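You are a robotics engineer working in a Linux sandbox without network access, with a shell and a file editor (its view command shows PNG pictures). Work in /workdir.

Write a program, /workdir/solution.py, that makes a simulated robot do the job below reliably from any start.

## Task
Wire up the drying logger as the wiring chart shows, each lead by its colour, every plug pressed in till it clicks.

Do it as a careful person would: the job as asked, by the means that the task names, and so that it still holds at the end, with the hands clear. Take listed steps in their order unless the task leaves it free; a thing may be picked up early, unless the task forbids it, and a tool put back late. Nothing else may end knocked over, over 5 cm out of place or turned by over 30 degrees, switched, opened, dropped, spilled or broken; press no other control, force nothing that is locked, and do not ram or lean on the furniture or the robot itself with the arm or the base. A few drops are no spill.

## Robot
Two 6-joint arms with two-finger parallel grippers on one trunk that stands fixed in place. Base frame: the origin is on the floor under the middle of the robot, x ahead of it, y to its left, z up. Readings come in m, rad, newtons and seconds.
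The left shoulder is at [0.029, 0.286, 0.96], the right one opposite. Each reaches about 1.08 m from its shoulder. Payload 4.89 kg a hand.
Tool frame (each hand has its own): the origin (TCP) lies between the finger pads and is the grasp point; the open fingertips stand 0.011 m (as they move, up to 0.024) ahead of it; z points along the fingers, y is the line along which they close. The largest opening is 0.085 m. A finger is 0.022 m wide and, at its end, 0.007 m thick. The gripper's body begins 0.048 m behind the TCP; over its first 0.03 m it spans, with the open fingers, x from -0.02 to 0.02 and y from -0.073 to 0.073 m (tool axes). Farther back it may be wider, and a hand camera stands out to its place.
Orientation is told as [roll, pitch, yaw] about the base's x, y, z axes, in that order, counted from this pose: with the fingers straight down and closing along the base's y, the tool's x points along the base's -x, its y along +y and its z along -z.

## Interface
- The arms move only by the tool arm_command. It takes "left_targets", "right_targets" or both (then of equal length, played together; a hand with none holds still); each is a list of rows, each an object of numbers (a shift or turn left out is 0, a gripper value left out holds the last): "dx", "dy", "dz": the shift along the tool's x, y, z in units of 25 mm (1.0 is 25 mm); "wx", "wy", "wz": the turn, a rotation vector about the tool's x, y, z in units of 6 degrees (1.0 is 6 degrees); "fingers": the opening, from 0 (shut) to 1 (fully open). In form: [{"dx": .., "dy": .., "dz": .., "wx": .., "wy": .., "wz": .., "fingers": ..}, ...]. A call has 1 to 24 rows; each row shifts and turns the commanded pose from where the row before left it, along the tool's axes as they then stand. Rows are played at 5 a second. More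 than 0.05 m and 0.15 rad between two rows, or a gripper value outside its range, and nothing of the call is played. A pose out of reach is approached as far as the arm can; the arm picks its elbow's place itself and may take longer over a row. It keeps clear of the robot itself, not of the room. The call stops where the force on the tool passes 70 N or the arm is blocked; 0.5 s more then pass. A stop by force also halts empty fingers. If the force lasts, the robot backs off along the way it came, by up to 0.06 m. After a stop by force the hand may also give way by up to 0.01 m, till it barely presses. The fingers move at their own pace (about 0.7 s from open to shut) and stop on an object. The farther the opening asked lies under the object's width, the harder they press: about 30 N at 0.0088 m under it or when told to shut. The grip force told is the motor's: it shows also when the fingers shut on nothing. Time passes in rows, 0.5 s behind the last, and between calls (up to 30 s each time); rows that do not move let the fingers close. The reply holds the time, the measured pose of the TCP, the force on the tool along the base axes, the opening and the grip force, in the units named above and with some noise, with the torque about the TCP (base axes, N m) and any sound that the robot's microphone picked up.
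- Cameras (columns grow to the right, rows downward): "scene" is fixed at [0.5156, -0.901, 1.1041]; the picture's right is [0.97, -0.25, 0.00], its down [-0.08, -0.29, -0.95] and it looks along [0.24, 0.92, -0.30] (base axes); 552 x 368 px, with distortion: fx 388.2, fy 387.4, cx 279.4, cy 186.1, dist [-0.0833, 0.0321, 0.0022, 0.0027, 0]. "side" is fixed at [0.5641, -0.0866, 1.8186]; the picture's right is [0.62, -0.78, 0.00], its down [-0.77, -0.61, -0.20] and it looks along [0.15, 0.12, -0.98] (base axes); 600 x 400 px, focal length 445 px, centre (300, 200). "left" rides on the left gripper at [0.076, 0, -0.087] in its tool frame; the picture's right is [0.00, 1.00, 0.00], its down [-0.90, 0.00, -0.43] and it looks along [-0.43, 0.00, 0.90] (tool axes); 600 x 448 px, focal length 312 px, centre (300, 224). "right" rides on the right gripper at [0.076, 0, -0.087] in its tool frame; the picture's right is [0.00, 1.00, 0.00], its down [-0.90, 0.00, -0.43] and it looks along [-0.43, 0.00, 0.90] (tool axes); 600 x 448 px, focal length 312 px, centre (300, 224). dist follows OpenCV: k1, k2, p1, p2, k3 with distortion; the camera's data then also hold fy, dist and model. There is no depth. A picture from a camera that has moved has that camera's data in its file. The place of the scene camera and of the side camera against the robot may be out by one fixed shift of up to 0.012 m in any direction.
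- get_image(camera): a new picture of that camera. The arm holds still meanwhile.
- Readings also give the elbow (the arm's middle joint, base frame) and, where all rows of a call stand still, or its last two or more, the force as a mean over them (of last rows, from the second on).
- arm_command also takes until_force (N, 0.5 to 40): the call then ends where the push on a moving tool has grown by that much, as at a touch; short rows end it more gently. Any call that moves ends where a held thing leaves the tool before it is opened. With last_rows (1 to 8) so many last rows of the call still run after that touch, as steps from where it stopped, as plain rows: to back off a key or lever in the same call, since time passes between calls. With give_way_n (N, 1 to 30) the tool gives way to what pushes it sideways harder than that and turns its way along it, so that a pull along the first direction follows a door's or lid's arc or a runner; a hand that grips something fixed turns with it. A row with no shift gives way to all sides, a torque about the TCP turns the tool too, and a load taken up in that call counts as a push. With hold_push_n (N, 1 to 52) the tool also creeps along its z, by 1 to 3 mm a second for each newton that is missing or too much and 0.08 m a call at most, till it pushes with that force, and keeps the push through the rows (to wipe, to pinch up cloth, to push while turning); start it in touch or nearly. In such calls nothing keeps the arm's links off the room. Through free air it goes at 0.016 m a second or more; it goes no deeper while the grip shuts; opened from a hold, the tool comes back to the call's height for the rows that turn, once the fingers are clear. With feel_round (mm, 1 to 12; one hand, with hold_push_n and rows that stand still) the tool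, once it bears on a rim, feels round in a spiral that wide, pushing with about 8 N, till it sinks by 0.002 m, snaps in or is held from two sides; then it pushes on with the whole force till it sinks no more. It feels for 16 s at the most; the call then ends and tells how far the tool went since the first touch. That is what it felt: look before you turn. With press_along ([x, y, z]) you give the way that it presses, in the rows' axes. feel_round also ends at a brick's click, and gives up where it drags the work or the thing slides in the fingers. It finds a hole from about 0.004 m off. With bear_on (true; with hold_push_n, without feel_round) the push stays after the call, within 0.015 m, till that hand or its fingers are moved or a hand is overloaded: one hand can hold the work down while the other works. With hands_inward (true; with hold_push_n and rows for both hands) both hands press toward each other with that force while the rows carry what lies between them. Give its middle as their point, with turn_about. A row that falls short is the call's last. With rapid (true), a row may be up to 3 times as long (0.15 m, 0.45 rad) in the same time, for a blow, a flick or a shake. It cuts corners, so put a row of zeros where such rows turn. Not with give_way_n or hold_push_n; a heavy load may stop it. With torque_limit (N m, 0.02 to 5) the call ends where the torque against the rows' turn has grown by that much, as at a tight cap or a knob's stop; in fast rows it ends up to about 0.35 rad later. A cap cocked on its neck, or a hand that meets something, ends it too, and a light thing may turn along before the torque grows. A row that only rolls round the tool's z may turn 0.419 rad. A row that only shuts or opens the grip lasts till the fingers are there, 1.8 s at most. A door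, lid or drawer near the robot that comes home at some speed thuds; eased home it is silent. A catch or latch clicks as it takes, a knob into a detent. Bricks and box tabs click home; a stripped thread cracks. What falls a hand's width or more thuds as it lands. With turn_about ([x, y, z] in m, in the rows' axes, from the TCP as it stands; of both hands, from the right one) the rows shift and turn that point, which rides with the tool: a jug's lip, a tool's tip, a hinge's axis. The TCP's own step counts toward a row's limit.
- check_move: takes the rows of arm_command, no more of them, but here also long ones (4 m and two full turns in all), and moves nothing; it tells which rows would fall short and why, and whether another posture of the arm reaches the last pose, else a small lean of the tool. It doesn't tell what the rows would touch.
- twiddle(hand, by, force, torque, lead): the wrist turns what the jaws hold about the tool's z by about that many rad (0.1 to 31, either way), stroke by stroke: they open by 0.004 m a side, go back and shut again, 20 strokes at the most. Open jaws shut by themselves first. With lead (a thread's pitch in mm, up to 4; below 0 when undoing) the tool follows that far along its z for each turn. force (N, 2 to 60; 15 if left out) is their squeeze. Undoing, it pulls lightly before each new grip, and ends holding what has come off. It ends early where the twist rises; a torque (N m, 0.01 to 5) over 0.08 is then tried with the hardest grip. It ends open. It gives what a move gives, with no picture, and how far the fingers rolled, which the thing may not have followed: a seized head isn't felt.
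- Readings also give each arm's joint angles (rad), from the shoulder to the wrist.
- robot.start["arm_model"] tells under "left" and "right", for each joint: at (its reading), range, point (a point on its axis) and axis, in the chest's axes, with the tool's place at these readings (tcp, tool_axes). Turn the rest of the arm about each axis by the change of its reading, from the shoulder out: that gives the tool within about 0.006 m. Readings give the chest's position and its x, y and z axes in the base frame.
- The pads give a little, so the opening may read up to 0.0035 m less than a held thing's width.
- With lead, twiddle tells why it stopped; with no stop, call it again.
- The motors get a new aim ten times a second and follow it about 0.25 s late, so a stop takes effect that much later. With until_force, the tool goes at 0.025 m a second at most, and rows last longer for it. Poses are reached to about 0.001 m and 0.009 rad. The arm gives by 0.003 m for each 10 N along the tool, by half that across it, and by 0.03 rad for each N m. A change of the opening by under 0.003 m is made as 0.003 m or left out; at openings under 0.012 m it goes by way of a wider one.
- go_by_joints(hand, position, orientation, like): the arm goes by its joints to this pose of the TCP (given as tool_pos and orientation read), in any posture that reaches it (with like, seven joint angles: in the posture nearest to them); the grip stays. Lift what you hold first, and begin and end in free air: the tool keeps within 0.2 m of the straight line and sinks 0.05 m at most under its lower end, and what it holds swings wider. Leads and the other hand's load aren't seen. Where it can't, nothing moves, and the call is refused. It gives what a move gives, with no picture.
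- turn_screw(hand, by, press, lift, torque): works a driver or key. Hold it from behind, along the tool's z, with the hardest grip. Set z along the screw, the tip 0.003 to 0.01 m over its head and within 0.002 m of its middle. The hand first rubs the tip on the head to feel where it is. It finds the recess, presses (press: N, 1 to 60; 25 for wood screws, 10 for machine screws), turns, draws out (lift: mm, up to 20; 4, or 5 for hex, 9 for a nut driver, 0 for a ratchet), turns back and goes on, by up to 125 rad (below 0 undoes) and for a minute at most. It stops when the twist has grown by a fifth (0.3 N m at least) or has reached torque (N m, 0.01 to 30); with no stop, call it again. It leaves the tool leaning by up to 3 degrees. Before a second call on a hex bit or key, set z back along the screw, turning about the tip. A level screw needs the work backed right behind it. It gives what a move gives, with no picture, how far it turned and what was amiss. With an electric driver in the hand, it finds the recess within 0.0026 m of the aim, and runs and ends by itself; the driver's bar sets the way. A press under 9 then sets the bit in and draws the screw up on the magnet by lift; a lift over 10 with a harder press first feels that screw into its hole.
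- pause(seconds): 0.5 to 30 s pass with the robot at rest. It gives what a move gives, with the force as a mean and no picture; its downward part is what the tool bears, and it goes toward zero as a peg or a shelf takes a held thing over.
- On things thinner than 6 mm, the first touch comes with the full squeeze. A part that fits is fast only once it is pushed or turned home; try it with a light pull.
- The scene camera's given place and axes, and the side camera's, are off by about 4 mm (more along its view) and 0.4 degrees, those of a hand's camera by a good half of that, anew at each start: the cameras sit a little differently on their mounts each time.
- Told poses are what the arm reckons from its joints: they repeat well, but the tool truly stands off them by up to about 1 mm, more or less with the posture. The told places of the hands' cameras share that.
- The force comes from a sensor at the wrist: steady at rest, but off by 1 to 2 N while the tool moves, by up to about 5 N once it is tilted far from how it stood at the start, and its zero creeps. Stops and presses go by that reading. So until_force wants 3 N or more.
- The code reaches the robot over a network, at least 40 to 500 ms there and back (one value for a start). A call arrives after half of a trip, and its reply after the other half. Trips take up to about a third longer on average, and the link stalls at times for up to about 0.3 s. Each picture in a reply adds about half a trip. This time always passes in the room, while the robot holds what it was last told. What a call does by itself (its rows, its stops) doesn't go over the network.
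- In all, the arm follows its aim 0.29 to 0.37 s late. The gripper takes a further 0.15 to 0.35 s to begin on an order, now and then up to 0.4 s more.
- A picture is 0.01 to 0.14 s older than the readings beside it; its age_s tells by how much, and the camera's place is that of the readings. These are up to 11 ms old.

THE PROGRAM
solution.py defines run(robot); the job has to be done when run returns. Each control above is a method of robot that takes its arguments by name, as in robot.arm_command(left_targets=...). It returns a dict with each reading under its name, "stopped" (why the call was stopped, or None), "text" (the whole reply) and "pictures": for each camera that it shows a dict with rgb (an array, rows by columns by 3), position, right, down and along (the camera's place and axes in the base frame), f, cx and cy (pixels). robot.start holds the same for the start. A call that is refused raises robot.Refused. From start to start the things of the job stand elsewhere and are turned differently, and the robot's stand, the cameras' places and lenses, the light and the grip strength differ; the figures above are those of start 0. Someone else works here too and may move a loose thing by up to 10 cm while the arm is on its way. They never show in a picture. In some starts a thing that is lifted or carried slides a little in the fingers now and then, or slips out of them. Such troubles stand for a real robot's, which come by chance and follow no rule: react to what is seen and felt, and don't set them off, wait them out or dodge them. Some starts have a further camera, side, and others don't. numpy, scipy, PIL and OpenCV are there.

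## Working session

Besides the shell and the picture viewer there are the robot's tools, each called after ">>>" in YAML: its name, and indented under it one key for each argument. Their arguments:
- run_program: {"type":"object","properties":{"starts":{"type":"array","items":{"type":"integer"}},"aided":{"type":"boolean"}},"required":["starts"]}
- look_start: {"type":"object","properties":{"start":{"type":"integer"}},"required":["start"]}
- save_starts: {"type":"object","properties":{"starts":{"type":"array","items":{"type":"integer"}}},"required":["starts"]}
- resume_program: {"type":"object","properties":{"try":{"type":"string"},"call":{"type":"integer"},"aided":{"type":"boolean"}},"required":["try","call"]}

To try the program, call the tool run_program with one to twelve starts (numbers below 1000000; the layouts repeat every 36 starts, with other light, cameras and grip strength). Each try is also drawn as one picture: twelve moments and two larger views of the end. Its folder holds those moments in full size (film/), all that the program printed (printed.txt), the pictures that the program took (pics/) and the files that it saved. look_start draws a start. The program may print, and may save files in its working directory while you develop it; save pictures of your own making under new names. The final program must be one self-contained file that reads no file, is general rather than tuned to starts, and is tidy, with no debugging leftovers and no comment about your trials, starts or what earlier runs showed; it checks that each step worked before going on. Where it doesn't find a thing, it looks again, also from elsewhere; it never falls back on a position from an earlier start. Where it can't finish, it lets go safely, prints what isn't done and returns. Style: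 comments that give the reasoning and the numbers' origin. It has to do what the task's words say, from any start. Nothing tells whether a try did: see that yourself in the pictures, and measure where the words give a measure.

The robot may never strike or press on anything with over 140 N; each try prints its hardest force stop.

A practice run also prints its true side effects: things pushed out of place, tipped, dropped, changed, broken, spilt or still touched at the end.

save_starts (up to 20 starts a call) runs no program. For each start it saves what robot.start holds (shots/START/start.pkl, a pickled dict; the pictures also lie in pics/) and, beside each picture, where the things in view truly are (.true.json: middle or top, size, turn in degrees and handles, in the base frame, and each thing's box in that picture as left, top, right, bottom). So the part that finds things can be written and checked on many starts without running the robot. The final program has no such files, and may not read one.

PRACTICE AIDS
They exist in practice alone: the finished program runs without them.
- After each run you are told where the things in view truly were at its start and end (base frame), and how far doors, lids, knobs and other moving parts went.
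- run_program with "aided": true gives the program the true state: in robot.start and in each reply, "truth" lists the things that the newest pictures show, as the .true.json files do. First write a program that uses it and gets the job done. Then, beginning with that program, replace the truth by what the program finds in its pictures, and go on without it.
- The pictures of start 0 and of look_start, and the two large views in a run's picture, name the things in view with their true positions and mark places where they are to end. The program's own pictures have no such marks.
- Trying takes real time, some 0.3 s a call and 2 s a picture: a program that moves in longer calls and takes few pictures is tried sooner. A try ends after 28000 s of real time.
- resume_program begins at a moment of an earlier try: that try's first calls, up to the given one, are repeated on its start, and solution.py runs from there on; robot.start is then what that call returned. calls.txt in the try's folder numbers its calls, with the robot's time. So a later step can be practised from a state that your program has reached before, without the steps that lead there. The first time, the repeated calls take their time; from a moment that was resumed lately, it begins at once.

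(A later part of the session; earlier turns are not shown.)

View /workdir/v/side0.png

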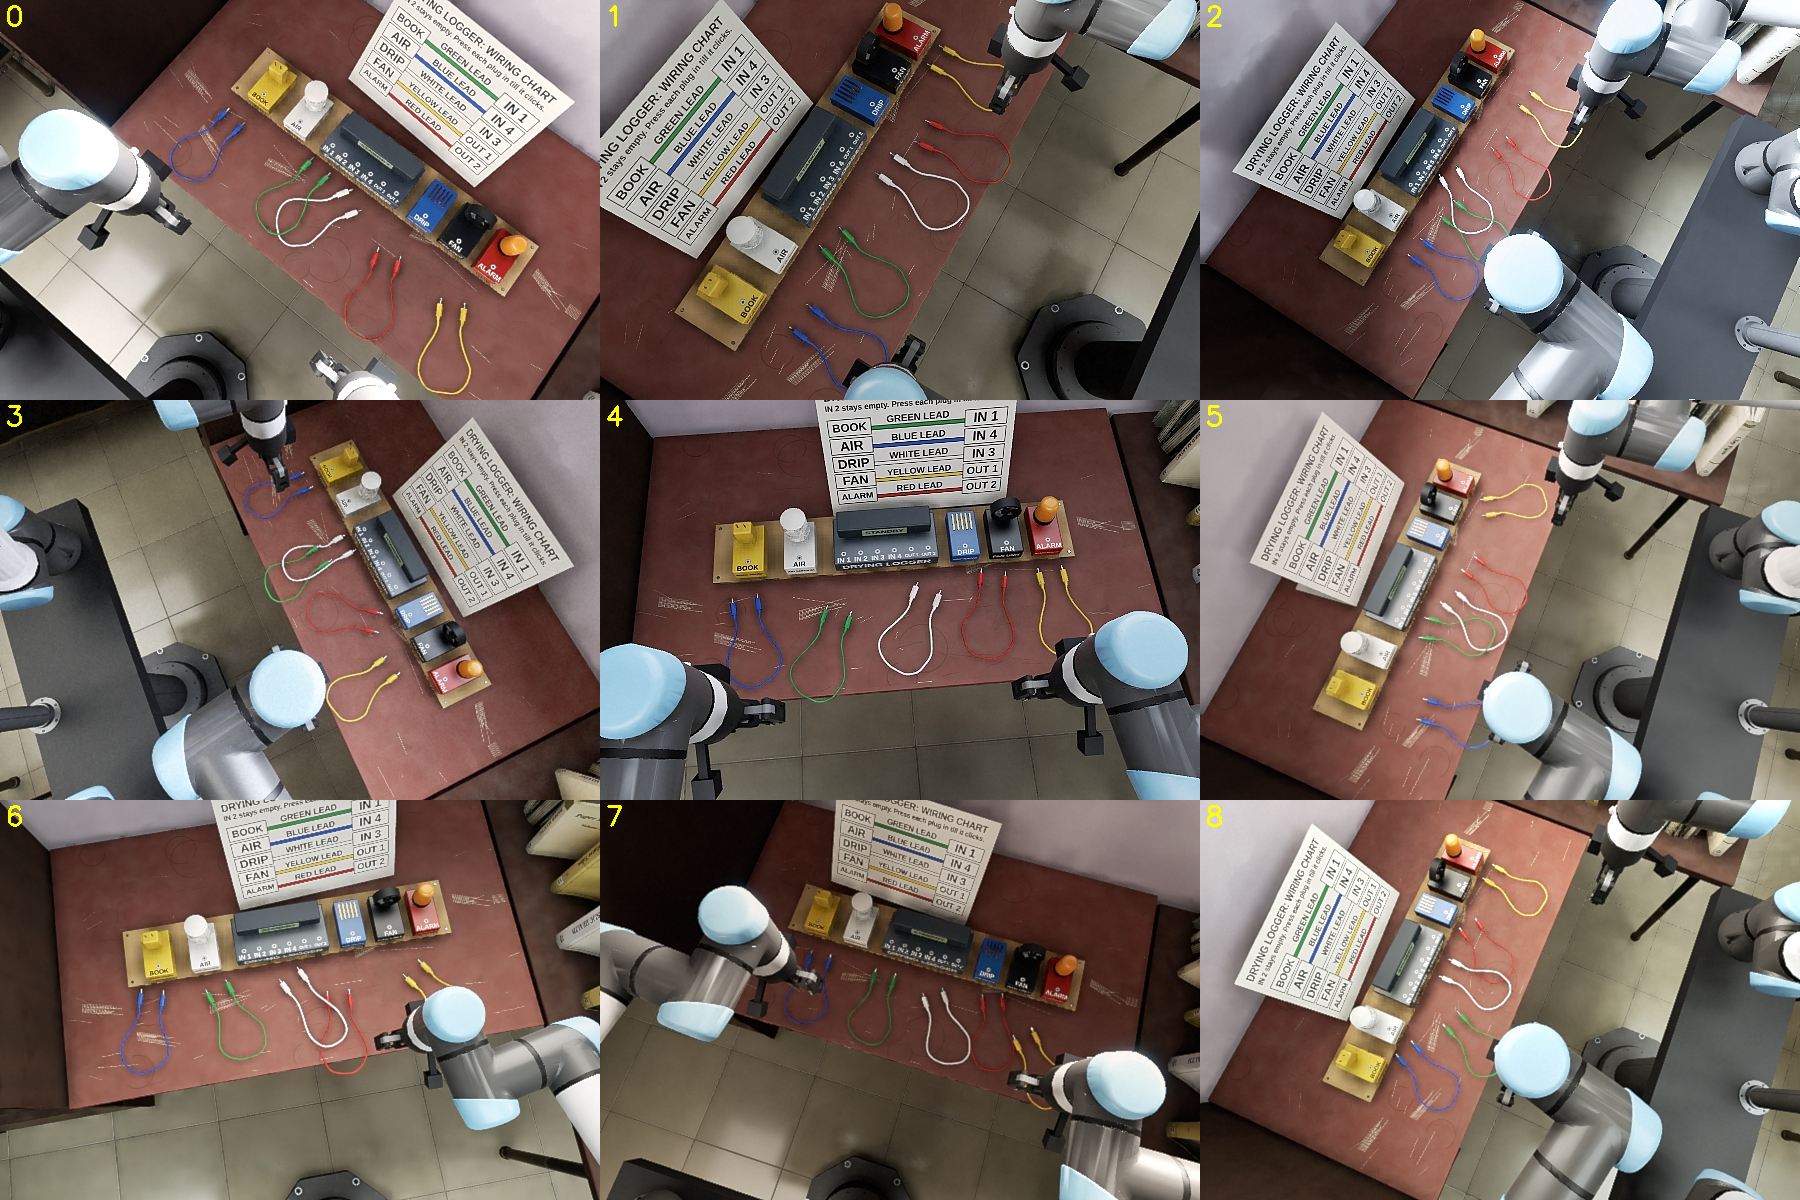

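View /workdir/v/side1.png

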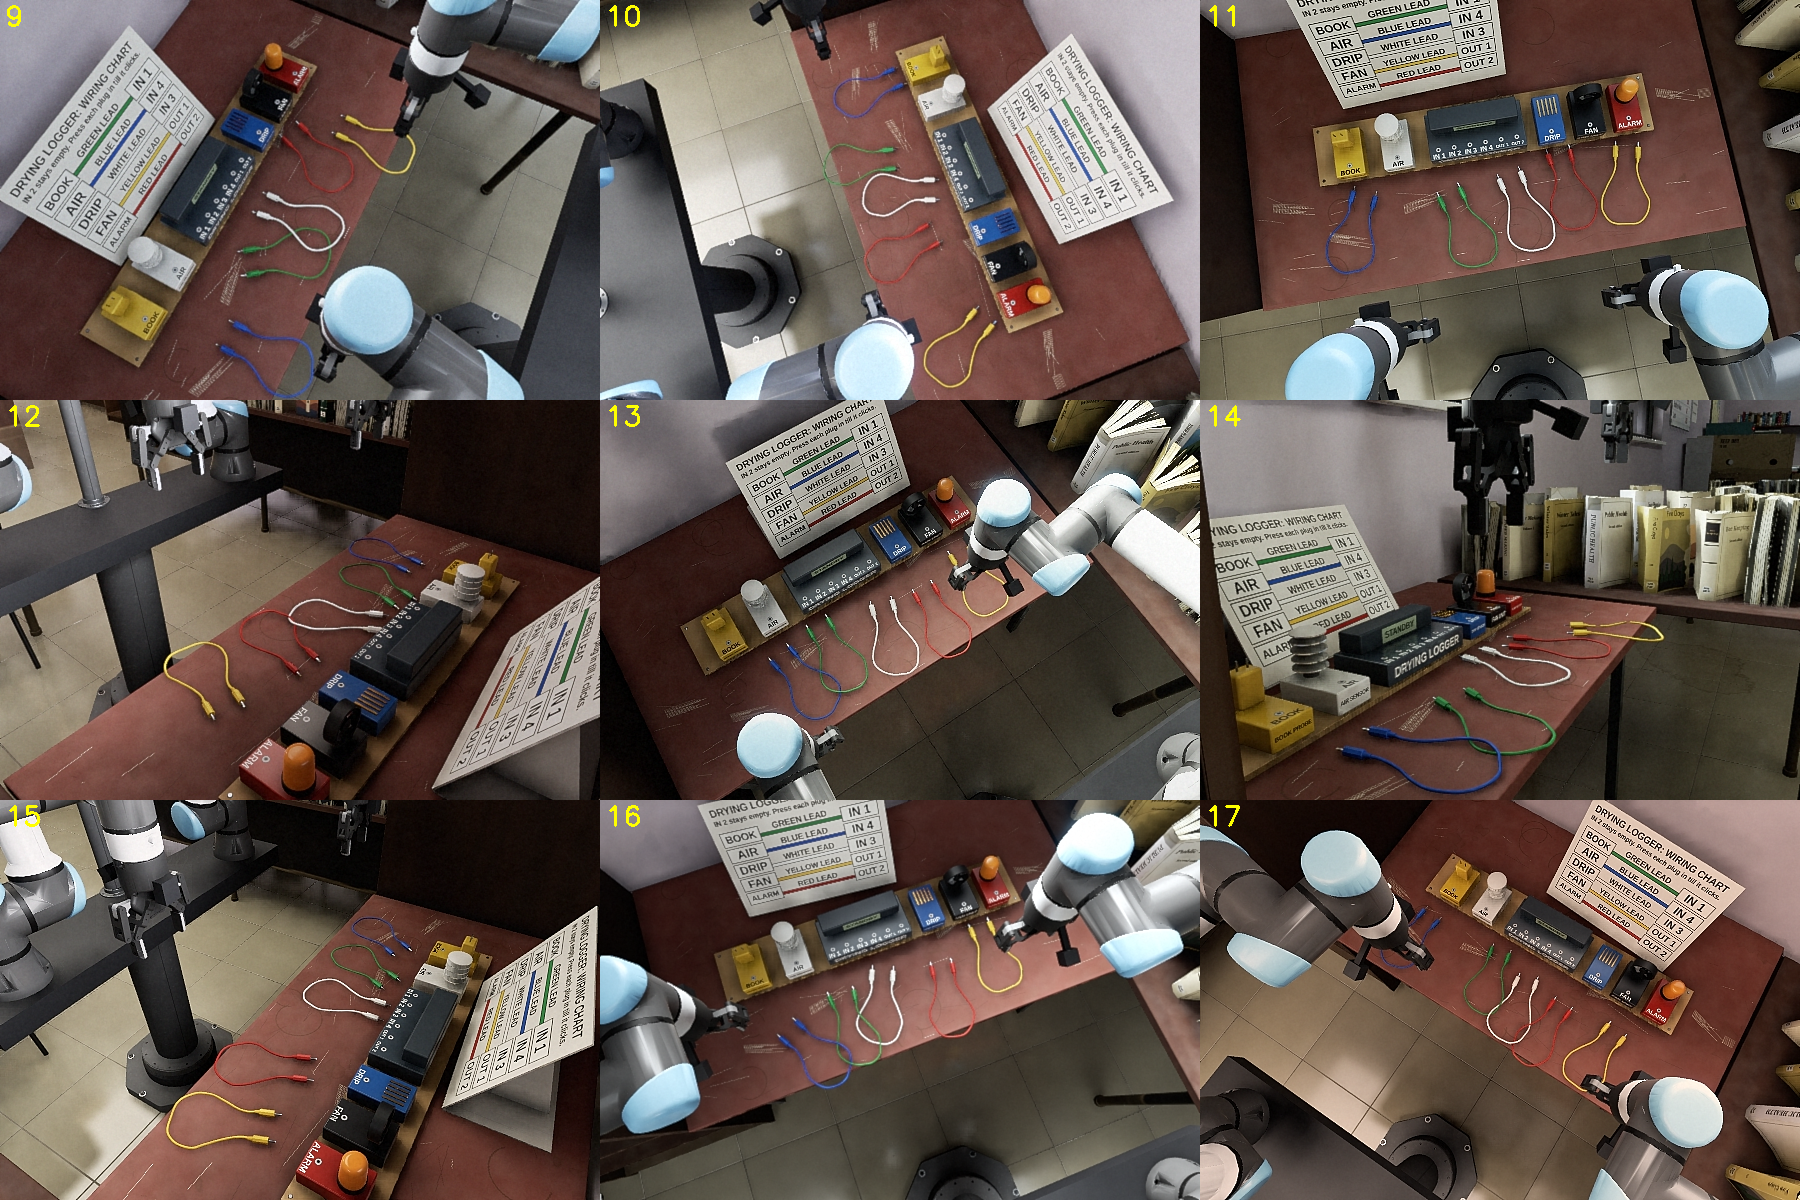

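View /workdir/v/side2.png

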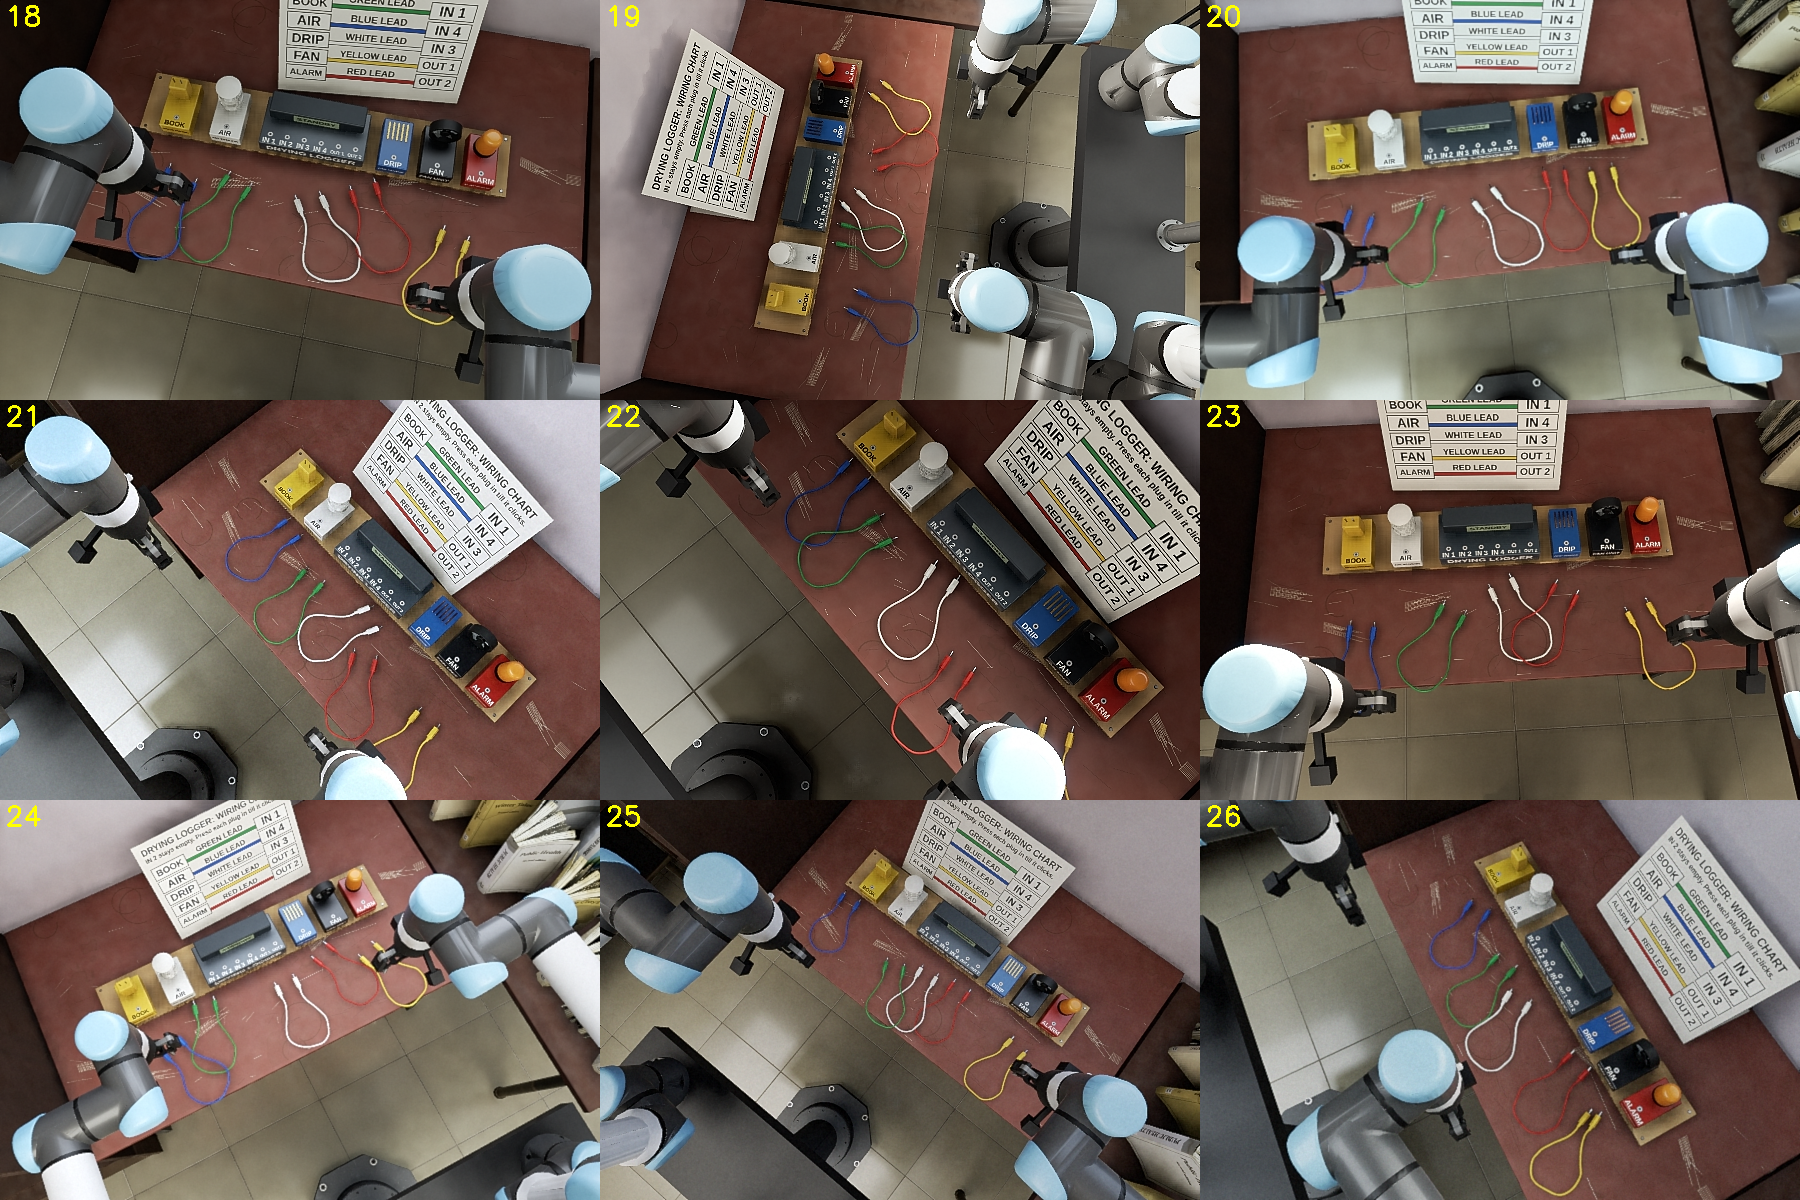

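View /workdir/v/side3.png

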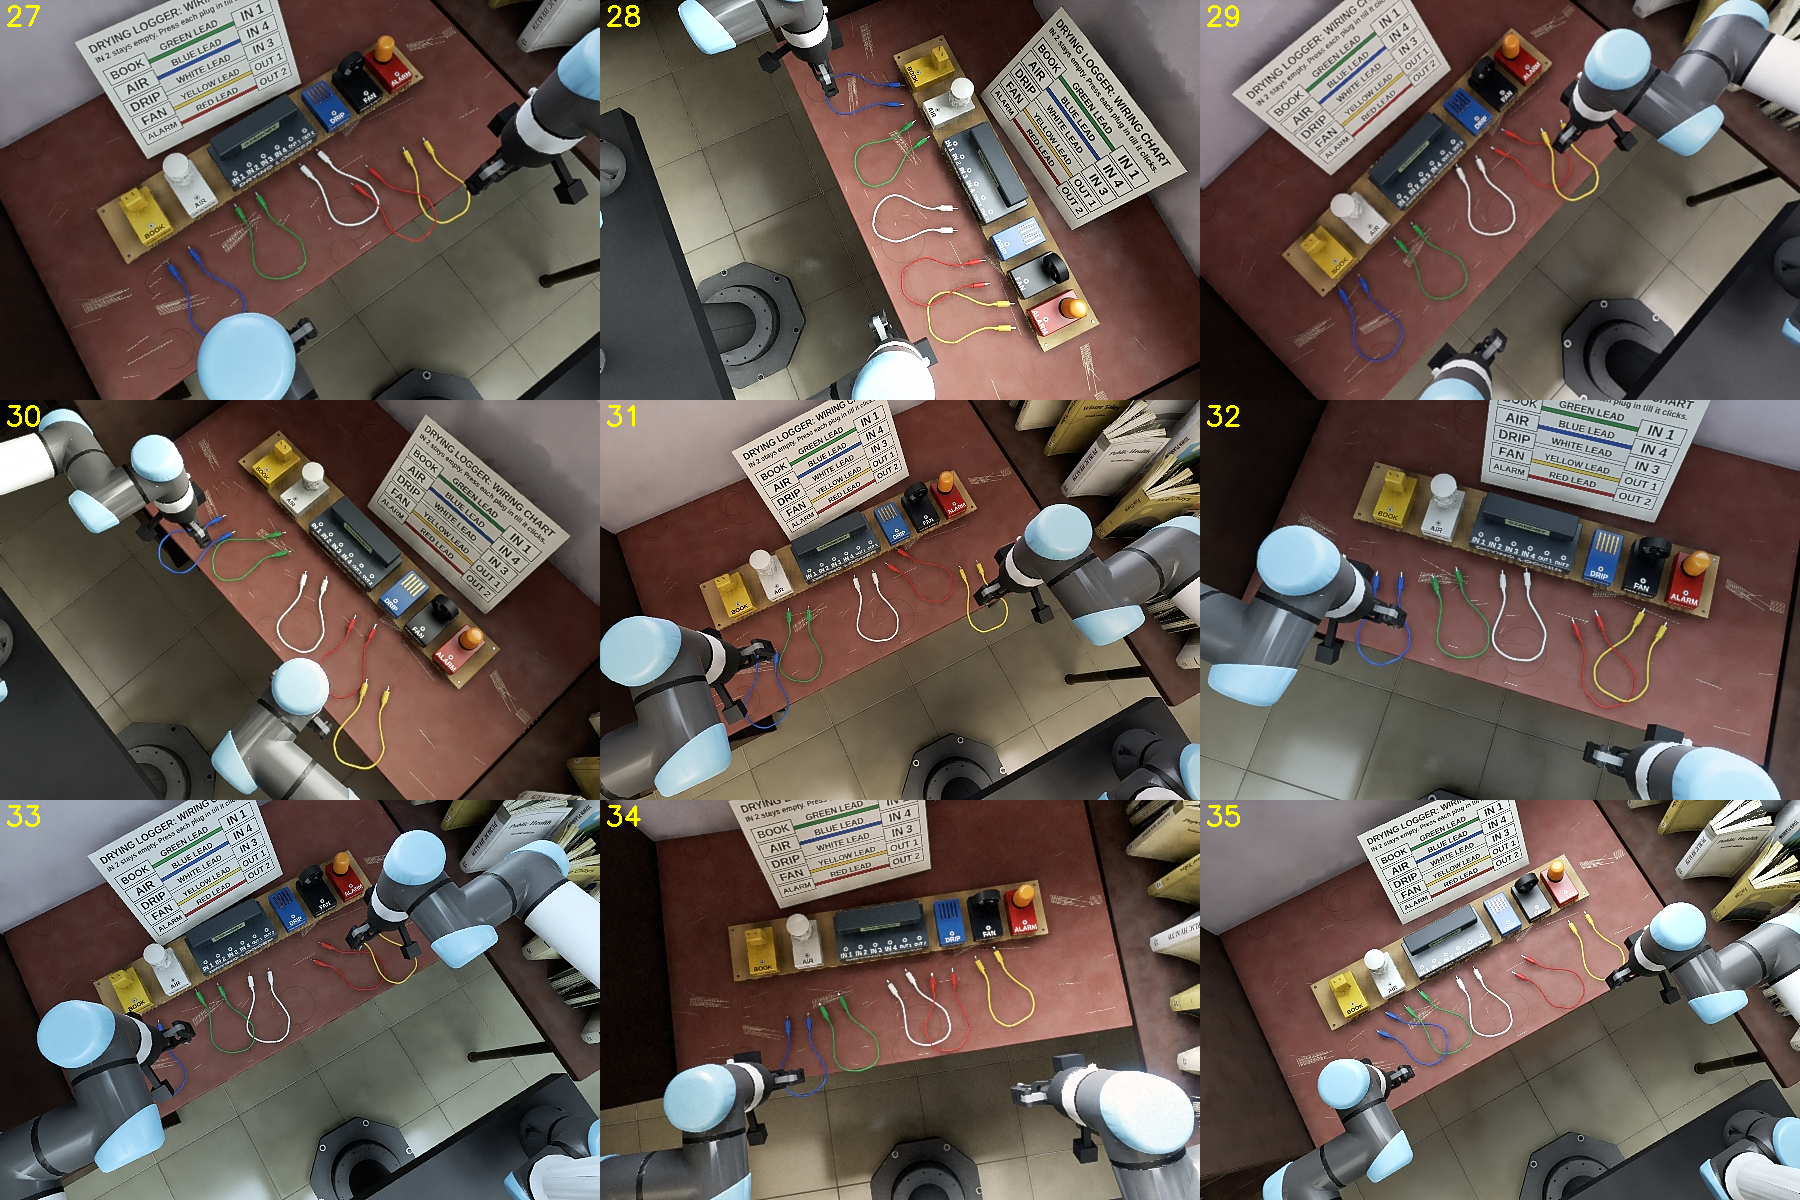

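```bash
cd /workdir; python3 -c "
import pickle, json, glob, numpy as np
for i in range(36):
    d=pickle.load(open(f'shots/{i}/start.pkl','rb'))
    th={}
    names=set()
    for f in glob.glob(f'shots/{i}/pics/*.true.json'):
        for t in json.load(open(f))['things']:
            names.add(t['name'])
            if 'plug' in t['name']: th[(t['name'],tuple(t['centre']))]=t
    P=np.array([t['centre'] for t in th.values()]); Y=[t['yaw'] for t in th.values()]
    print(i,len(th),'x',P[:,0].min(),P[:,0].max(),'y',P[:,1].min(),P[:,1].max(),'z',P[:,2].min(),P[:,2].max(),'yaw',min(Y),max(Y),'chest',d['chest position'][2],'L',np.round(d['left_tool_pos'],2),'R',np.round(d['right_tool_pos'],2), round(d['pictures']['left']['f']), round(d['pictures']['right']['f']), [n for n in names if 'plug' not in n and 'lead' not in n])
"
```

```text
0 10 x 0.738 0.818 y -0.418 0.341 z 0.746 0.747 yaw -120.0 -62.0 chest 0.9597 L [0.53 0.17 1.13] R [ 0.51 -0.23  1.11] 312 312 []
1 10 x 0.743 0.815 y -0.381 0.33 z 0.746 0.746 yaw -106.0 -84.0 chest 0.9599 L [0.56 0.3  1.05] R [ 0.63 -0.21  1.03] 312 312 []
2 10 x 0.712 0.824 y -0.318 0.287 z 0.746 0.747 yaw -120.0 -95.0 chest 0.9599 L [0.53 0.18 1.13] R [ 0.56 -0.19  1.05] 312 312 []
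3 10 x 0.733 0.821 y -0.293 0.377 z 0.746 0.746 yaw -127.0 -79.0 chest 0.96 L [0.67 0.23 1.07] R [ 0.52 -0.2   1.11] 312 312 []
4 10 x 0.738 0.818 y -0.385 0.371 z 0.746 0.746 yaw -115.0 -82.0 chest 0.9597 L [0.5  0.24 1.09] R [ 0.52 -0.22  1.03] 312 312 []
5 10 x 0.706 0.804 y -0.345 0.336 z 0.746 0.747 yaw -110.0 -59.0 chest 0.96 L [0.53 0.19 1.07] R [ 0.57 -0.23  1.06] 312 312 []
6 10 x 0.728 0.822 y -0.332 0.394 z 0.746 0.746 yaw -104.0 -56.0 chest 0.9601 L [0.39 0.62 1.02] R [ 0.58 -0.18  1.02] 312 312 []
7 10 x 0.719 0.821 y -0.332 0.329 z 0.746 0.746 yaw -89.0 -52.0 chest 0.96 L [0.63 0.24 1.07] R [ 0.57 -0.27  1.06] 312 312 []
8 10 x 0.716 0.826 y -0.372 0.284 z 0.746 0.747 yaw -124.0 -92.0 chest 0.96 L [0.53 0.17 1.12] R [ 0.51 -0.22  1.12] 312 312 []
9 10 x 0.708 0.827 y -0.314 0.308 z 0.746 0.746 yaw -111.0 -53.0 chest 0.9602 L [0.53 0.2  1.05] R [ 0.57 -0.19  1.07] 312 312 []
10 10 x 0.722 0.826 y -0.394 0.368 z 0.746 0.746 yaw -108.0 -61.0 chest 0.9601 L [0.65 0.29 1.1 ] R [ 0.59 -0.28  1.1 ] 312 312 []
11 10 x 0.768 0.829 y -0.368 0.345 z 0.746 0.746 yaw -113.0 -75.0 chest 0.9601 L [0.53 0.2  1.1 ] R [ 0.52 -0.21  1.07] 312 312 []
12 10 x 0.723 0.83 y -0.314 0.359 z 0.746 0.746 yaw -111.0 -63.0 chest 0.9599 L [0.65 0.27 1.05] R [ 0.54 -0.17  1.07] 312 312 []
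13 10 x 0.745 0.813 y -0.331 0.263 z 0.746 0.746 yaw -107.0 -80.0 chest 0.9601 L [0.49 0.27 1.12] R [ 0.63 -0.19  1.07] 312 312 []
14 10 x 0.683 0.816 y -0.332 0.312 z 0.746 0.746 yaw -115.0 -63.0 chest 0.9597 L [0.62 0.24 1.04] R [ 0.63 -0.31  1.11] 312 312 []
15 10 x 0.74 0.816 y -0.448 0.25 z 0.746 0.746 yaw -123.0 -67.0 chest 0.9601 L [0.61 0.21 1.02] R [ 0.52 -0.35  1.04] 312 312 []
16 10 x 0.713 0.817 y -0.311 0.311 z 0.746 0.747 yaw -113.0 -60.0 chest 0.9601 L [0.69 0.35 1.07] R [ 0.65 -0.24  1.08] 312 312 []
17 10 x 0.752 0.806 y -0.311 0.385 z 0.746 0.746 yaw -99.0 -77.0 chest 0.9601 L [0.59 0.2  1.12] R [ 0.57 -0.29  1.05] 312 312 []
18 10 x 0.728 0.822 y -0.344 0.329 z 0.746 0.747 yaw -111.0 -56.0 chest 0.9599 L [0.63 0.23 1.08] R [ 0.55 -0.24  1.06] 312 312 []
19 10 x 0.73 0.821 y -0.35 0.339 z 0.746 0.747 yaw -127.0 -61.0 chest 0.96 L [0.51 0.23 1.05] R [ 0.53 -0.19  1.05] 312 312 []
20 10 x 0.735 0.801 y -0.324 0.33 z 0.746 0.746 yaw -116.0 -58.0 chest 0.9599 L [0.62 0.24 1.02] R [ 0.58 -0.27  1.05] 312 312 []
21 10 x 0.712 0.822 y -0.339 0.287 z 0.746 0.746 yaw -111.0 -59.0 chest 0.9599 L [0.53 0.29 1.09] R [ 0.52 -0.2   1.08] 312 312 []
22 10 x 0.71 0.828 y -0.369 0.352 z 0.746 0.746 yaw -104.0 -59.0 chest 0.9602 L [0.64 0.29 1.11] R [ 0.64 -0.2   1.06] 312 312 []
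23 10 x 0.706 0.807 y -0.347 0.351 z 0.746 0.747 yaw -123.0 -69.0 chest 0.96 L [0.51 0.23 1.09] R [ 0.59 -0.3   1.09] 312 312 []
24 10 x 0.742 0.827 y -0.334 0.321 z 0.746 0.747 yaw -103.0 -67.0 chest 0.96 L [0.68 0.3  1.06] R [ 0.62 -0.25  1.11] 312 312 []
25 10 x 0.725 0.82 y -0.342 0.4 z 0.746 0.747 yaw -98.0 -63.0 chest 0.96 L [0.57 0.26 1.1 ] R [ 0.67 -0.32  1.03] 312 312 []
26 10 x 0.754 0.825 y -0.328 0.303 z 0.746 0.746 yaw -72.0 -56.0 chest 0.96 L [0.53 0.19 1.11] R [ 0.53 -0.18  1.03] 312 312 []
27 10 x 0.701 0.822 y -0.309 0.344 z 0.746 0.747 yaw -103.0 -74.0 chest 0.96 L [0.5  0.25 1.09] R [ 0.53 -0.18  1.1 ] 312 312 []
28 10 x 0.778 0.825 y -0.334 0.341 z 0.746 0.747 yaw -118.0 -76.0 chest 0.96 L [0.65 0.3  1.02] R [ 0.56 -0.24  1.1 ] 312 312 []
29 10 x 0.71 0.826 y -0.306 0.383 z 0.746 0.747 yaw -115.0 -75.0 chest 0.9599 L [0.52 0.22 1.1 ] R [ 0.66 -0.23  1.02] 312 312 []
30 10 x 0.683 0.795 y -0.313 0.323 z 0.746 0.746 yaw -116.0 -57.0 chest 0.96 L [0.59 0.22 1.02] R [ 0.52 -0.22  1.07] 312 312 []
31 10 x 0.685 0.831 y -0.332 0.348 z 0.746 0.746 yaw -113.0 -60.0 chest 0.96 L [0.64 0.28 1.1 ] R [ 0.56 -0.24  1.05] 312 312 []
32 10 x 0.724 0.829 y -0.328 0.316 z 0.746 0.746 yaw -106.0 -55.0 chest 0.96 L [0.62 0.22 1.02] R [ 0.51 -0.23  1.1 ] 312 312 []
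33 10 x 0.742 0.822 y -0.354 0.366 z 0.746 0.747 yaw -108.0 -51.0 chest 0.96 L [0.65 0.24 1.08] R [ 0.66 -0.24  1.04] 312 312 []
34 10 x 0.717 0.816 y -0.277 0.296 z 0.746 0.747 yaw -95.0 -66.0 chest 0.96 L [0.59 0.27 1.03] R [ 0.52 -0.22  1.12] 312 312 []
35 10 x 0.74 0.823 y -0.38 0.299 z 0.746 0.747 yaw -90.0 -53.0 chest 0.9599 L [0.59 0.3  1.08] R [ 0.55 -0.27  1.12] 312 312 []
```

```bash
cd /workdir; mkdir -p dev; cat > dev/base.py <<'EOF'
import numpy as np, cv2, pickle
from scipy.spatial.transform import Rotation as Rot
R0 = np.diag([-1., 1., -1.])
def rot(axis, a):
    axis = np.asarray(axis, float)
    return Rot.from_rotvec(axis / np.linalg.norm(axis) * a).as_matrix()
def from_rpy(o): return Rot.from_euler('xyz', o).as_matrix() @ R0
def to_rpy(R): return Rot.from_matrix(R @ R0).as_euler('xyz')
def tool(az, tilt, roll=0.):
    """tilt from vertical toward azimuth az; roll about tool z (0: camera under/behind)"""
    return rot([0,0,1], az) @ rot([0,1,0], -tilt) @ R0 @ rot([0,0,1], roll)
class Kin:
    def __init__(s, start, side):
        m = start['arm_model'][side]
        s.idx = [0,1,3,4,5,6]
        s.at = np.array(m['at'])[s.idx]; s.rng = np.array(m['range'])[s.idx]
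        c = np.array(start['chest position'])
        s.pt = np.array(m['point'])[s.idx] + c; s.ax = np.array(m['axis'])[s.idx]
        s.ax /= np.linalg.norm(s.ax, axis=1)[:, None]
        s.tcp = np.array(m['tcp']) + c; s.R = Rot.from_matrix(np.array(m['tool_axes']).T).as_matrix()
    def fk(s, q):
        R = np.eye(3); t = np.zeros(3); pts = []; axs = []
        for p, a, d in zip(s.pt, s.ax, q - s.at):
            pts.append(R @ p + t); axs.append(R @ a)
            Q = rot(a, d); t = t + R @ (p - Q @ p); R = R @ Q
        return R @ s.tcp + t, R @ s.R, np.array(pts), np.array(axs)
    def ik(s, p, R, q):
        q = np.array(q, float)
        for _ in range(80):
            P, Q, pts, axs = s.fk(q)
            e = np.r_[p - P, 0.3 * Rot.from_matrix(R @ Q.T).as_rotvec()]
            if np.linalg.norm(e) < 1e-5: return q
            J = np.vstack([np.cross(axs, P - pts).T, 0.3 * axs.T])
            d = J.T @ np.linalg.solve(J @ J.T + 1e-5 * np.eye(6), e)
            q += d * min(1, 0.3 / np.abs(d).max())
        return None
class Bot:
    def __init__(s, robot):
        s.r = robot; s.last = dict(robot.start); s.n = 0
    def pose(s, h): return np.array(s.last[h + '_tool_pos']), from_rpy(s.last[h + '_orientation'])
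    def rows(s, h, p, R, fingers=None, step=0.04, turn=0.13, via=None):
        p0, Ra = s.pose(h); out = []
        rv = Rot.from_matrix(Ra.T @ R).as_rotvec()
        n = max(1, int(np.ceil(max(np.linalg.norm(p - p0) / step, np.linalg.norm(rv) / turn))))
        for i in range(n):
            Ri = Ra @ Rot.from_rotvec(rv * i / n).as_matrix()
            d = Ri.T @ (p - p0) / n / 0.025; w = np.degrees(rv / n) / 6
            row = dict(dx=d[0], dy=d[1], dz=d[2], wx=w[0], wy=w[1], wz=w[2])
            row = {k: float(v) for k, v in row.items()}
            if fingers is not None: row['fingers'] = fingers
            out.append(row)
        return out
    def cmd(s, h, rows, **kw):
        for i in range(0, len(rows), 24):
            r = s.r.arm_command(**{h + '_targets': rows[i:i + 24]}, **kw)
            s.last.update(r)
            if r['stopped']: print('stopped', r['stopped']); break
        return r
    def move(s, h, p, R, fingers=None, step=0.04, turn=0.13, **kw):
        p = np.array(p, float)
        r = s.cmd(h, s.rows(h, p, R, fingers, step, turn), **kw)
        P, Q = s.pose(h)
        print(h, 'err mm', np.round((P - p) * 1000, 1), 'deg', np.round(np.degrees(Rot.from_matrix(Q @ R.T).as_rotvec()), 2), 'q', r[h + '_joint angles'], 'F', r[h + '_ft_force'], 't', r['clock'])
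        return r
    def pic(s, cam, name=None):
        r = s.r.get_image(camera=cam); s.last.update({k: v for k, v in r.items() if k != 'pictures'})
        if name: pickle.dump(r, open(name + '.pkl', 'wb'))
        return r['pictures'][cam]
EOF
cat > dev/e1.py <<'EOF'
def run(robot):
    b = Bot(robot)
    r = b.move('left', [0.72, 0.22, 0.98], tool(0, 0))
    print(r['text']); print(r.keys(), r['pictures'].keys())
    b.pic('left', 'a0')
    b.move('right', [0.72, -0.22, 0.98], tool(0, 0))
    b.pic('right', 'a1')
    b.move('left', [0.82, 0.2, 0.87], tool(0, 0)); b.pic('left', 'a2')
    b.move('left', [0.82, 0.03, 0.87], tool(0, 0)); b.pic('left', 'a3')
    b.pic('scene'); b.pic('side')
    b.move('left', [0.77, 0.09, 0.79], tool(0, 0)); b.pic('left', 'a4')
    b.move('left', [0.72, 0.3, 0.95], tool(0, 0))
    b.move('right', [0.82, -0.2, 0.87], tool(0, 0)); b.pic('right', 'a5')
    b.move('right', [0.72, -0.03, 0.9], tool(0, 0.7)); b.pic('right', 'a6')
    b.move('left', [0.62, 0.2, 0.95], tool(-1.2, 1.0)); b.pic('left', 'a7')
    b.pic('scene'); r = robot.get_image(camera='side'); print(r['text'])
EOF
cat dev/base.py dev/e1.py > solution.py
cat > dev/k1.py <<'EOF'
exec(open('dev/base.py').read())
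d = pickle.load(open('shots/0/start.pkl','rb'))
np.set_printoptions(precision=2, suppress=True, linewidth=150)
for side, sg in (('left',1),('right',-1)):
    k = Kin(d, side)
    print(side, k.fk(k.at)[0], d[side+'_tool_pos'])
    for p in ([0.75,0.35*sg,0.765],[0.82,0.0,0.765],[0.89,0.28*sg,0.82],[0.89,-0.05*sg,0.82],[0.89,-0.3*sg,0.82]):
        for az in (-60,-30,0,30,60):
            q = k.ik(np.array(p), tool(np.radians(az), np.radians(45)), k.at)
            print(p, az, q, None if q is None else k.fk(q)[2][3])
EOF
python3 dev/k1.py | head -27
```

```text
left [0.53 0.17 1.13] [0.5334, 0.172, 1.1269]
[0.75, 0.35, 0.765] -60 [-0.35  0.79  1.83  2.79  0.8  -1.33] [0.53 0.58 0.92]
[0.75, 0.35, 0.765] -30 [-0.28  0.82  1.98  3.41  1.04 -0.63] [0.49 0.54 0.88]
[0.75, 0.35, 0.765] 0 [-0.12  0.85  1.99  3.62  1.48 -0.09] [0.49 0.47 0.87]
[0.75, 0.35, 0.765] 30 [0.04 0.87 1.89 3.46 1.96 0.42] [0.53 0.39 0.87]
[0.75, 0.35, 0.765] 60 [0.14 0.87 1.7  2.94 2.28 1.05] [0.59 0.34 0.9 ]
[0.82, 0.0, 0.765] -60 [ 0.2   1.05  1.36  2.99  1.01 -0.68] [0.68 0.29 0.88]
[0.82, 0.0, 0.765] -30 [ 0.31  1.05  1.42  3.24  1.42 -0.15] [0.64 0.23 0.87]
[0.82, 0.0, 0.765] 0 [0.43 1.08 1.33 3.15 1.87 0.32] [0.63 0.15 0.87]
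[0.82, 0.0, 0.765] 30 [0.52 1.14 1.1  2.71 2.23 0.88] [0.66 0.07 0.89]
[0.82, 0.0, 0.765] 60 [0.55 1.28 0.67 1.92 2.36 1.6 ] [0.72 0.01 0.94]
[0.89, 0.28, 0.82] -60 [-0.19  0.93  1.35  2.59  0.84 -1.12] [0.69 0.53 0.96]
[0.89, 0.28, 0.82] -30 [-0.12  0.9   1.52  3.1   1.13 -0.49] [0.65 0.48 0.93]
[0.89, 0.28, 0.82] 0 [0.01 0.91 1.53 3.22 1.58 0.01] [0.65 0.41 0.92]
[0.89, 0.28, 0.82] 30 [0.13 0.96 1.39 3.02 2.02 0.5 ] [0.68 0.33 0.93]
[0.89, 0.28, 0.82] 60 [0.2  1.03 1.12 2.46 2.31 1.13] [0.74 0.28 0.96]
[0.89, -0.05, 0.82] -60 [ 0.24  1.13  0.99  2.73  1.04 -0.63] [0.75 0.24 0.93]
[0.89, -0.05, 0.82] -30 [ 0.34  1.11  1.08  2.97  1.44 -0.13] [0.72 0.18 0.92]
[0.89, -0.05, 0.82] 0 [0.45 1.16 0.96 2.85 1.89 0.33] [0.71 0.1  0.92]
[0.89, -0.05, 0.82] 30 [0.53 1.3  0.61 2.36 2.23 0.89] [0.73 0.02 0.95]
[0.89, -0.05, 0.82] 60 None None
[0.89, -0.3, 0.82] -60 None None
[0.89, -0.3, 0.82] -30 None None
[0.89, -0.3, 0.82] 0 None None
[0.89, -0.3, 0.82] 30 None None
[0.89, -0.3, 0.82] 60 None None
right [ 0.51 -0.23  1.11] [0.5102, -0.2332, 1.1077]
```

>>> run_program:
  starts: [0]

```text
start 0: the program ran to its end; ended at 19 s after 21 calls; force stops 0; side effects: none; picture: runs/003_start0/film.png
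truly, at the start (base frame, m): green lead middle [0.701, 0.071, 0.744]; green plug middle [0.818, 0.092, 0.746], turned -93.0 degrees; green plug middle [0.814, 0.035, 0.747], turned -95.0 degrees; blue lead middle [0.671, 0.323, 0.743]; blue plug middle [0.787, 0.341, 0.746], turned -95.0 degrees; blue plug middle [0.782, 0.285, 0.746], turned -95.0 degrees; white lead middle [0.705, 0.01, 0.743]; white plug middle [0.818, -0.024, 0.746], turned -120.0 degrees; white plug middle [0.79, -0.072, 0.746], turned -120.0 degrees; yellow lead middle [0.649, -0.446, 0.743]; yellow plug middle [0.738, -0.368, 0.746], turned -62.0 degrees; yellow plug middle [0.763, -0.418, 0.746], turned -62.0 degrees; red lead middle [0.64, -0.242, 0.743]; red plug middle [0.739, -0.179, 0.746], turned -71.0 degrees; red plug middle [0.757, -0.232, 0.746], turned -71.0 degrees
truly, at the end (base frame, m): green lead middle [0.701, 0.071, 0.744]; green plug middle [0.818, 0.092, 0.746], turned -93.0 degrees; green plug middle [0.814, 0.035, 0.747], turned -95.0 degrees; blue lead middle [0.671, 0.323, 0.743]; blue plug middle [0.787, 0.341, 0.746], turned -95.0 degrees; blue plug middle [0.782, 0.285, 0.746], turned -95.0 degrees; white lead middle [0.705, 0.01, 0.743]; white plug middle [0.818, -0.024, 0.746], turned -120.0 degrees; white plug middle [0.79, -0.072, 0.746], turned -120.0 degrees; yellow lead middle [0.649, -0.446, 0.743]; yellow plug middle [0.738, -0.368, 0.746], turned -62.0 degrees; yellow plug middle [0.763, -0.418, 0.746], turned -62.0 degrees; red lead middle [0.64, -0.242, 0.743]; red plug middle [0.739, -0.179, 0.746], turned -71.0 degrees; red plug middle [0.757, -0.232, 0.746], turned -71.0 degrees; wiring chart middle [1.146, -0.067, 0.873], turned -95.0 degrees
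left err mm [ 0.   0.2 -0.1] deg [0.   0.11 0.  ] q [0.098, 0.494, 0.0, 1.368, 1.859, 1.569, 0.098] F [-0.5, 0.0, 0.4] t 2.2
clock: 2.2
left_tool_pos: [0.72, 0.2202, 0.9799]
left_orientation: [0.0, 0.002, 0.0]
left_ft_force: [-0.5, 0.0, 0.4]
left_wrist_torque: [-0.02, -0.1, 0.01]
left_gripper_width: 0.0853
left_grip_force: 0.0
left_joint angles: [0.098, 0.494, 0.0, 1.368, 1.859, 1.569, 0.098]
left_elbow: [0.2602, 0.393, 1.334]
right_tool_pos: [0.5103, -0.2332, 1.1076]
right_orientation: [0.0, -0.002, -0.002]
right_ft_force: [0.4, -0.2, 0.1]
right_wrist_torque: [0.03, 0.03, 0.0]
right_gripper_width: 0.0853
right_grip_force: 0.0
right_joint angles: [0.115, -0.052, 0.0, 1.712, 1.662, 1.571, 0.115]
right_elbow: [0.0369, -0.4161, 1.384]
left joints allow a turn about the tool's z of: [3.142, -2.967]
chest position: [-0.0001, 0.0001, 0.9597]
chest axes: [[1.0, 0.0, -0.0001], [0.0, 1.0, 0.0], [0.0001, 0.0, 1.0]]
dict_keys(['stopped', 'text', 'clock', 'left_tool_pos', 'left_orientation', 'left_ft_force', 'left_wrist_torque', 'left_gripper_width', 'left_grip_force', 'left_joint angles', 'left_elbow', 'right_tool_pos', 'right_orientation', 'right_ft_force', 'right_wrist_torque', 'right_gripper_width', 'right_grip_force', 'right_joint angles', 'right_elbow', "left joints allow a turn about the tool's z of", 'chest position', 'chest axes', 'pictures']) dict_keys([])
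right err mm [-0.6  0.1 -0.2] deg [ 0.    0.   -0.11] q [0.098, 0.492, 0.0, 1.372, 1.862, 1.571, 0.099] F [-0.2, -0.2, -0.3] t 4.4
left err mm [ 0.  -0.4  0. ] deg [0.   0.11 0.  ] q [0.112, 0.826, 0.0, 1.098, 1.922, 1.571, 0.112] F [-0.2, 0.0, 0.7] t 6.1
left err mm [0.  0.1 0. ] deg [ 0.11  0.11 -0.  ] q [0.316, 1.007, 0.0, 0.757, 1.763, 1.573, 0.318] F [-0.6, 0.3, 0.8] t 7.9
left err mm [ 0.5 -0.2 -0.5] deg [-0.11 -0.11 -0.  ] q [0.264, 0.894, 0.0, 1.197, 2.093, 1.569, 0.264] F [0.1, -0.4, 0.7] t 9.6
left err mm [-0.3  0.4  0.2] deg [-0.29 -0.23 -0.  ] q [-0.023, 0.471, 0.0, 1.484, 1.958, 1.566, -0.023] F [-0.3, 0.1, 0.6] t 11.9
right err mm [-0.4 -0.3 -0.4] deg [-0.12  0.4   0.4 ] q [0.112, 0.827, 0.0, 1.094, 1.915, 1.571, 0.105] F [-0.4, 0.5, 0.3] t 13.4
right err mm [0.3 0.2 0.2] deg [ 0.26 -0.29 -0.06] q [0.447, 0.661, 0.0, 1.677, 2.993, 1.854, 0.354] F [1.0, 0.7, -0.3] t 15.5
left err mm [ 0.  -0.5 -0.4] deg [0.14 0.12 0.08] q [-0.215, 0.307, 0.0, 2.166, 2.71, 0.593, -1.286] F [-3.9, 0.6, 1.2] t 18.7
taken
```

```bash
cd /workdir; ls runs/003_start0 runs/003_start0/*/; cat runs/003_start0/calls.txt | cut -c1-200 | head; cat > dev/sheet.py <<'EOF'
import sys, cv2, numpy as np, glob
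def sheet(ims, name, cols=3, scale=1.0, labels=None):
    ims=[cv2.resize(i,None,fx=scale,fy=scale,interpolation=cv2.INTER_CUBIC if scale>1 else cv2.INTER_AREA) for i in ims]
    if labels:
        for i,l in zip(ims,labels): cv2.putText(i,str(l),(3,15),0,0.5,(0,255,255),1)
    h=max(i.shape[0] for i in ims); w=max(i.shape[1] for i in ims)
    cols=min(cols,len(ims))
    while len(ims)%cols: ims.append(np.zeros((h,w,3),np.uint8))
    ims=[cv2.copyMakeBorder(i,0,h-i.shape[0],0,w-i.shape[1],0) for i in ims]
    cv2.imwrite(name,np.vstack([np.hstack(ims[i:i+cols]) for i in range(0,len(ims),cols)]))
if __name__=='__main__':
    out,cols,scale=sys.argv[1],int(sys.argv[2]),float(sys.argv[3])
    fs=sys.argv[4:]
    sheet([cv2.imread(f) for f in fs],out,cols,scale,[f.split('/')[-1][:-4] for f in fs])
EOF
python3 dev/sheet.py v/a.png 3 1 runs/003_start0/pics/*.png
```

```text
runs/003_start0:
a0.pkl
a1.pkl
a2.pkl
a3.pkl
a4.pkl
a5.pkl
a6.pkl
a7.pkl
calls.txt
film
film.png
pics
printed.txt
solution.py

runs/003_start0/film/:
00_0s.png
01_6s.png
02_6s.png
03_8s.png
04_8s.png
05_13s.png
06_13s.png
07_19s.png
08_19s.png
09_19s.png
10_19s.png
11_19s.png

runs/003_start0/pics/:
000_left.json
000_left.png
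000_right.json
000_right.png
000_scene.json
000_scene.png
000_side.json
000_side.png
002_left.json
002_left.png
004_right.json
004_right.png
007_left.json
007_left.png
009_left.json
009_left.png
010_scene.json
010_scene.png
011_side.json
011_side.png
013_left.json
013_left.png
017_right.json
017_right.png
019_right.json
019_right.png
022_left.json
022_left.png
023_scene.json
023_scene.png
024_side.json
024_side.png
1 2.2 s arm_command
2 2.2 s get_image
3 4.4 s arm_command
4 4.5 s get_image
5 6.1 s arm_command
6 6.1 s get_image
7 7.9 s arm_command
8 8.0 s get_image
9 8.1 s get_image
10 8.2 s get_image
```

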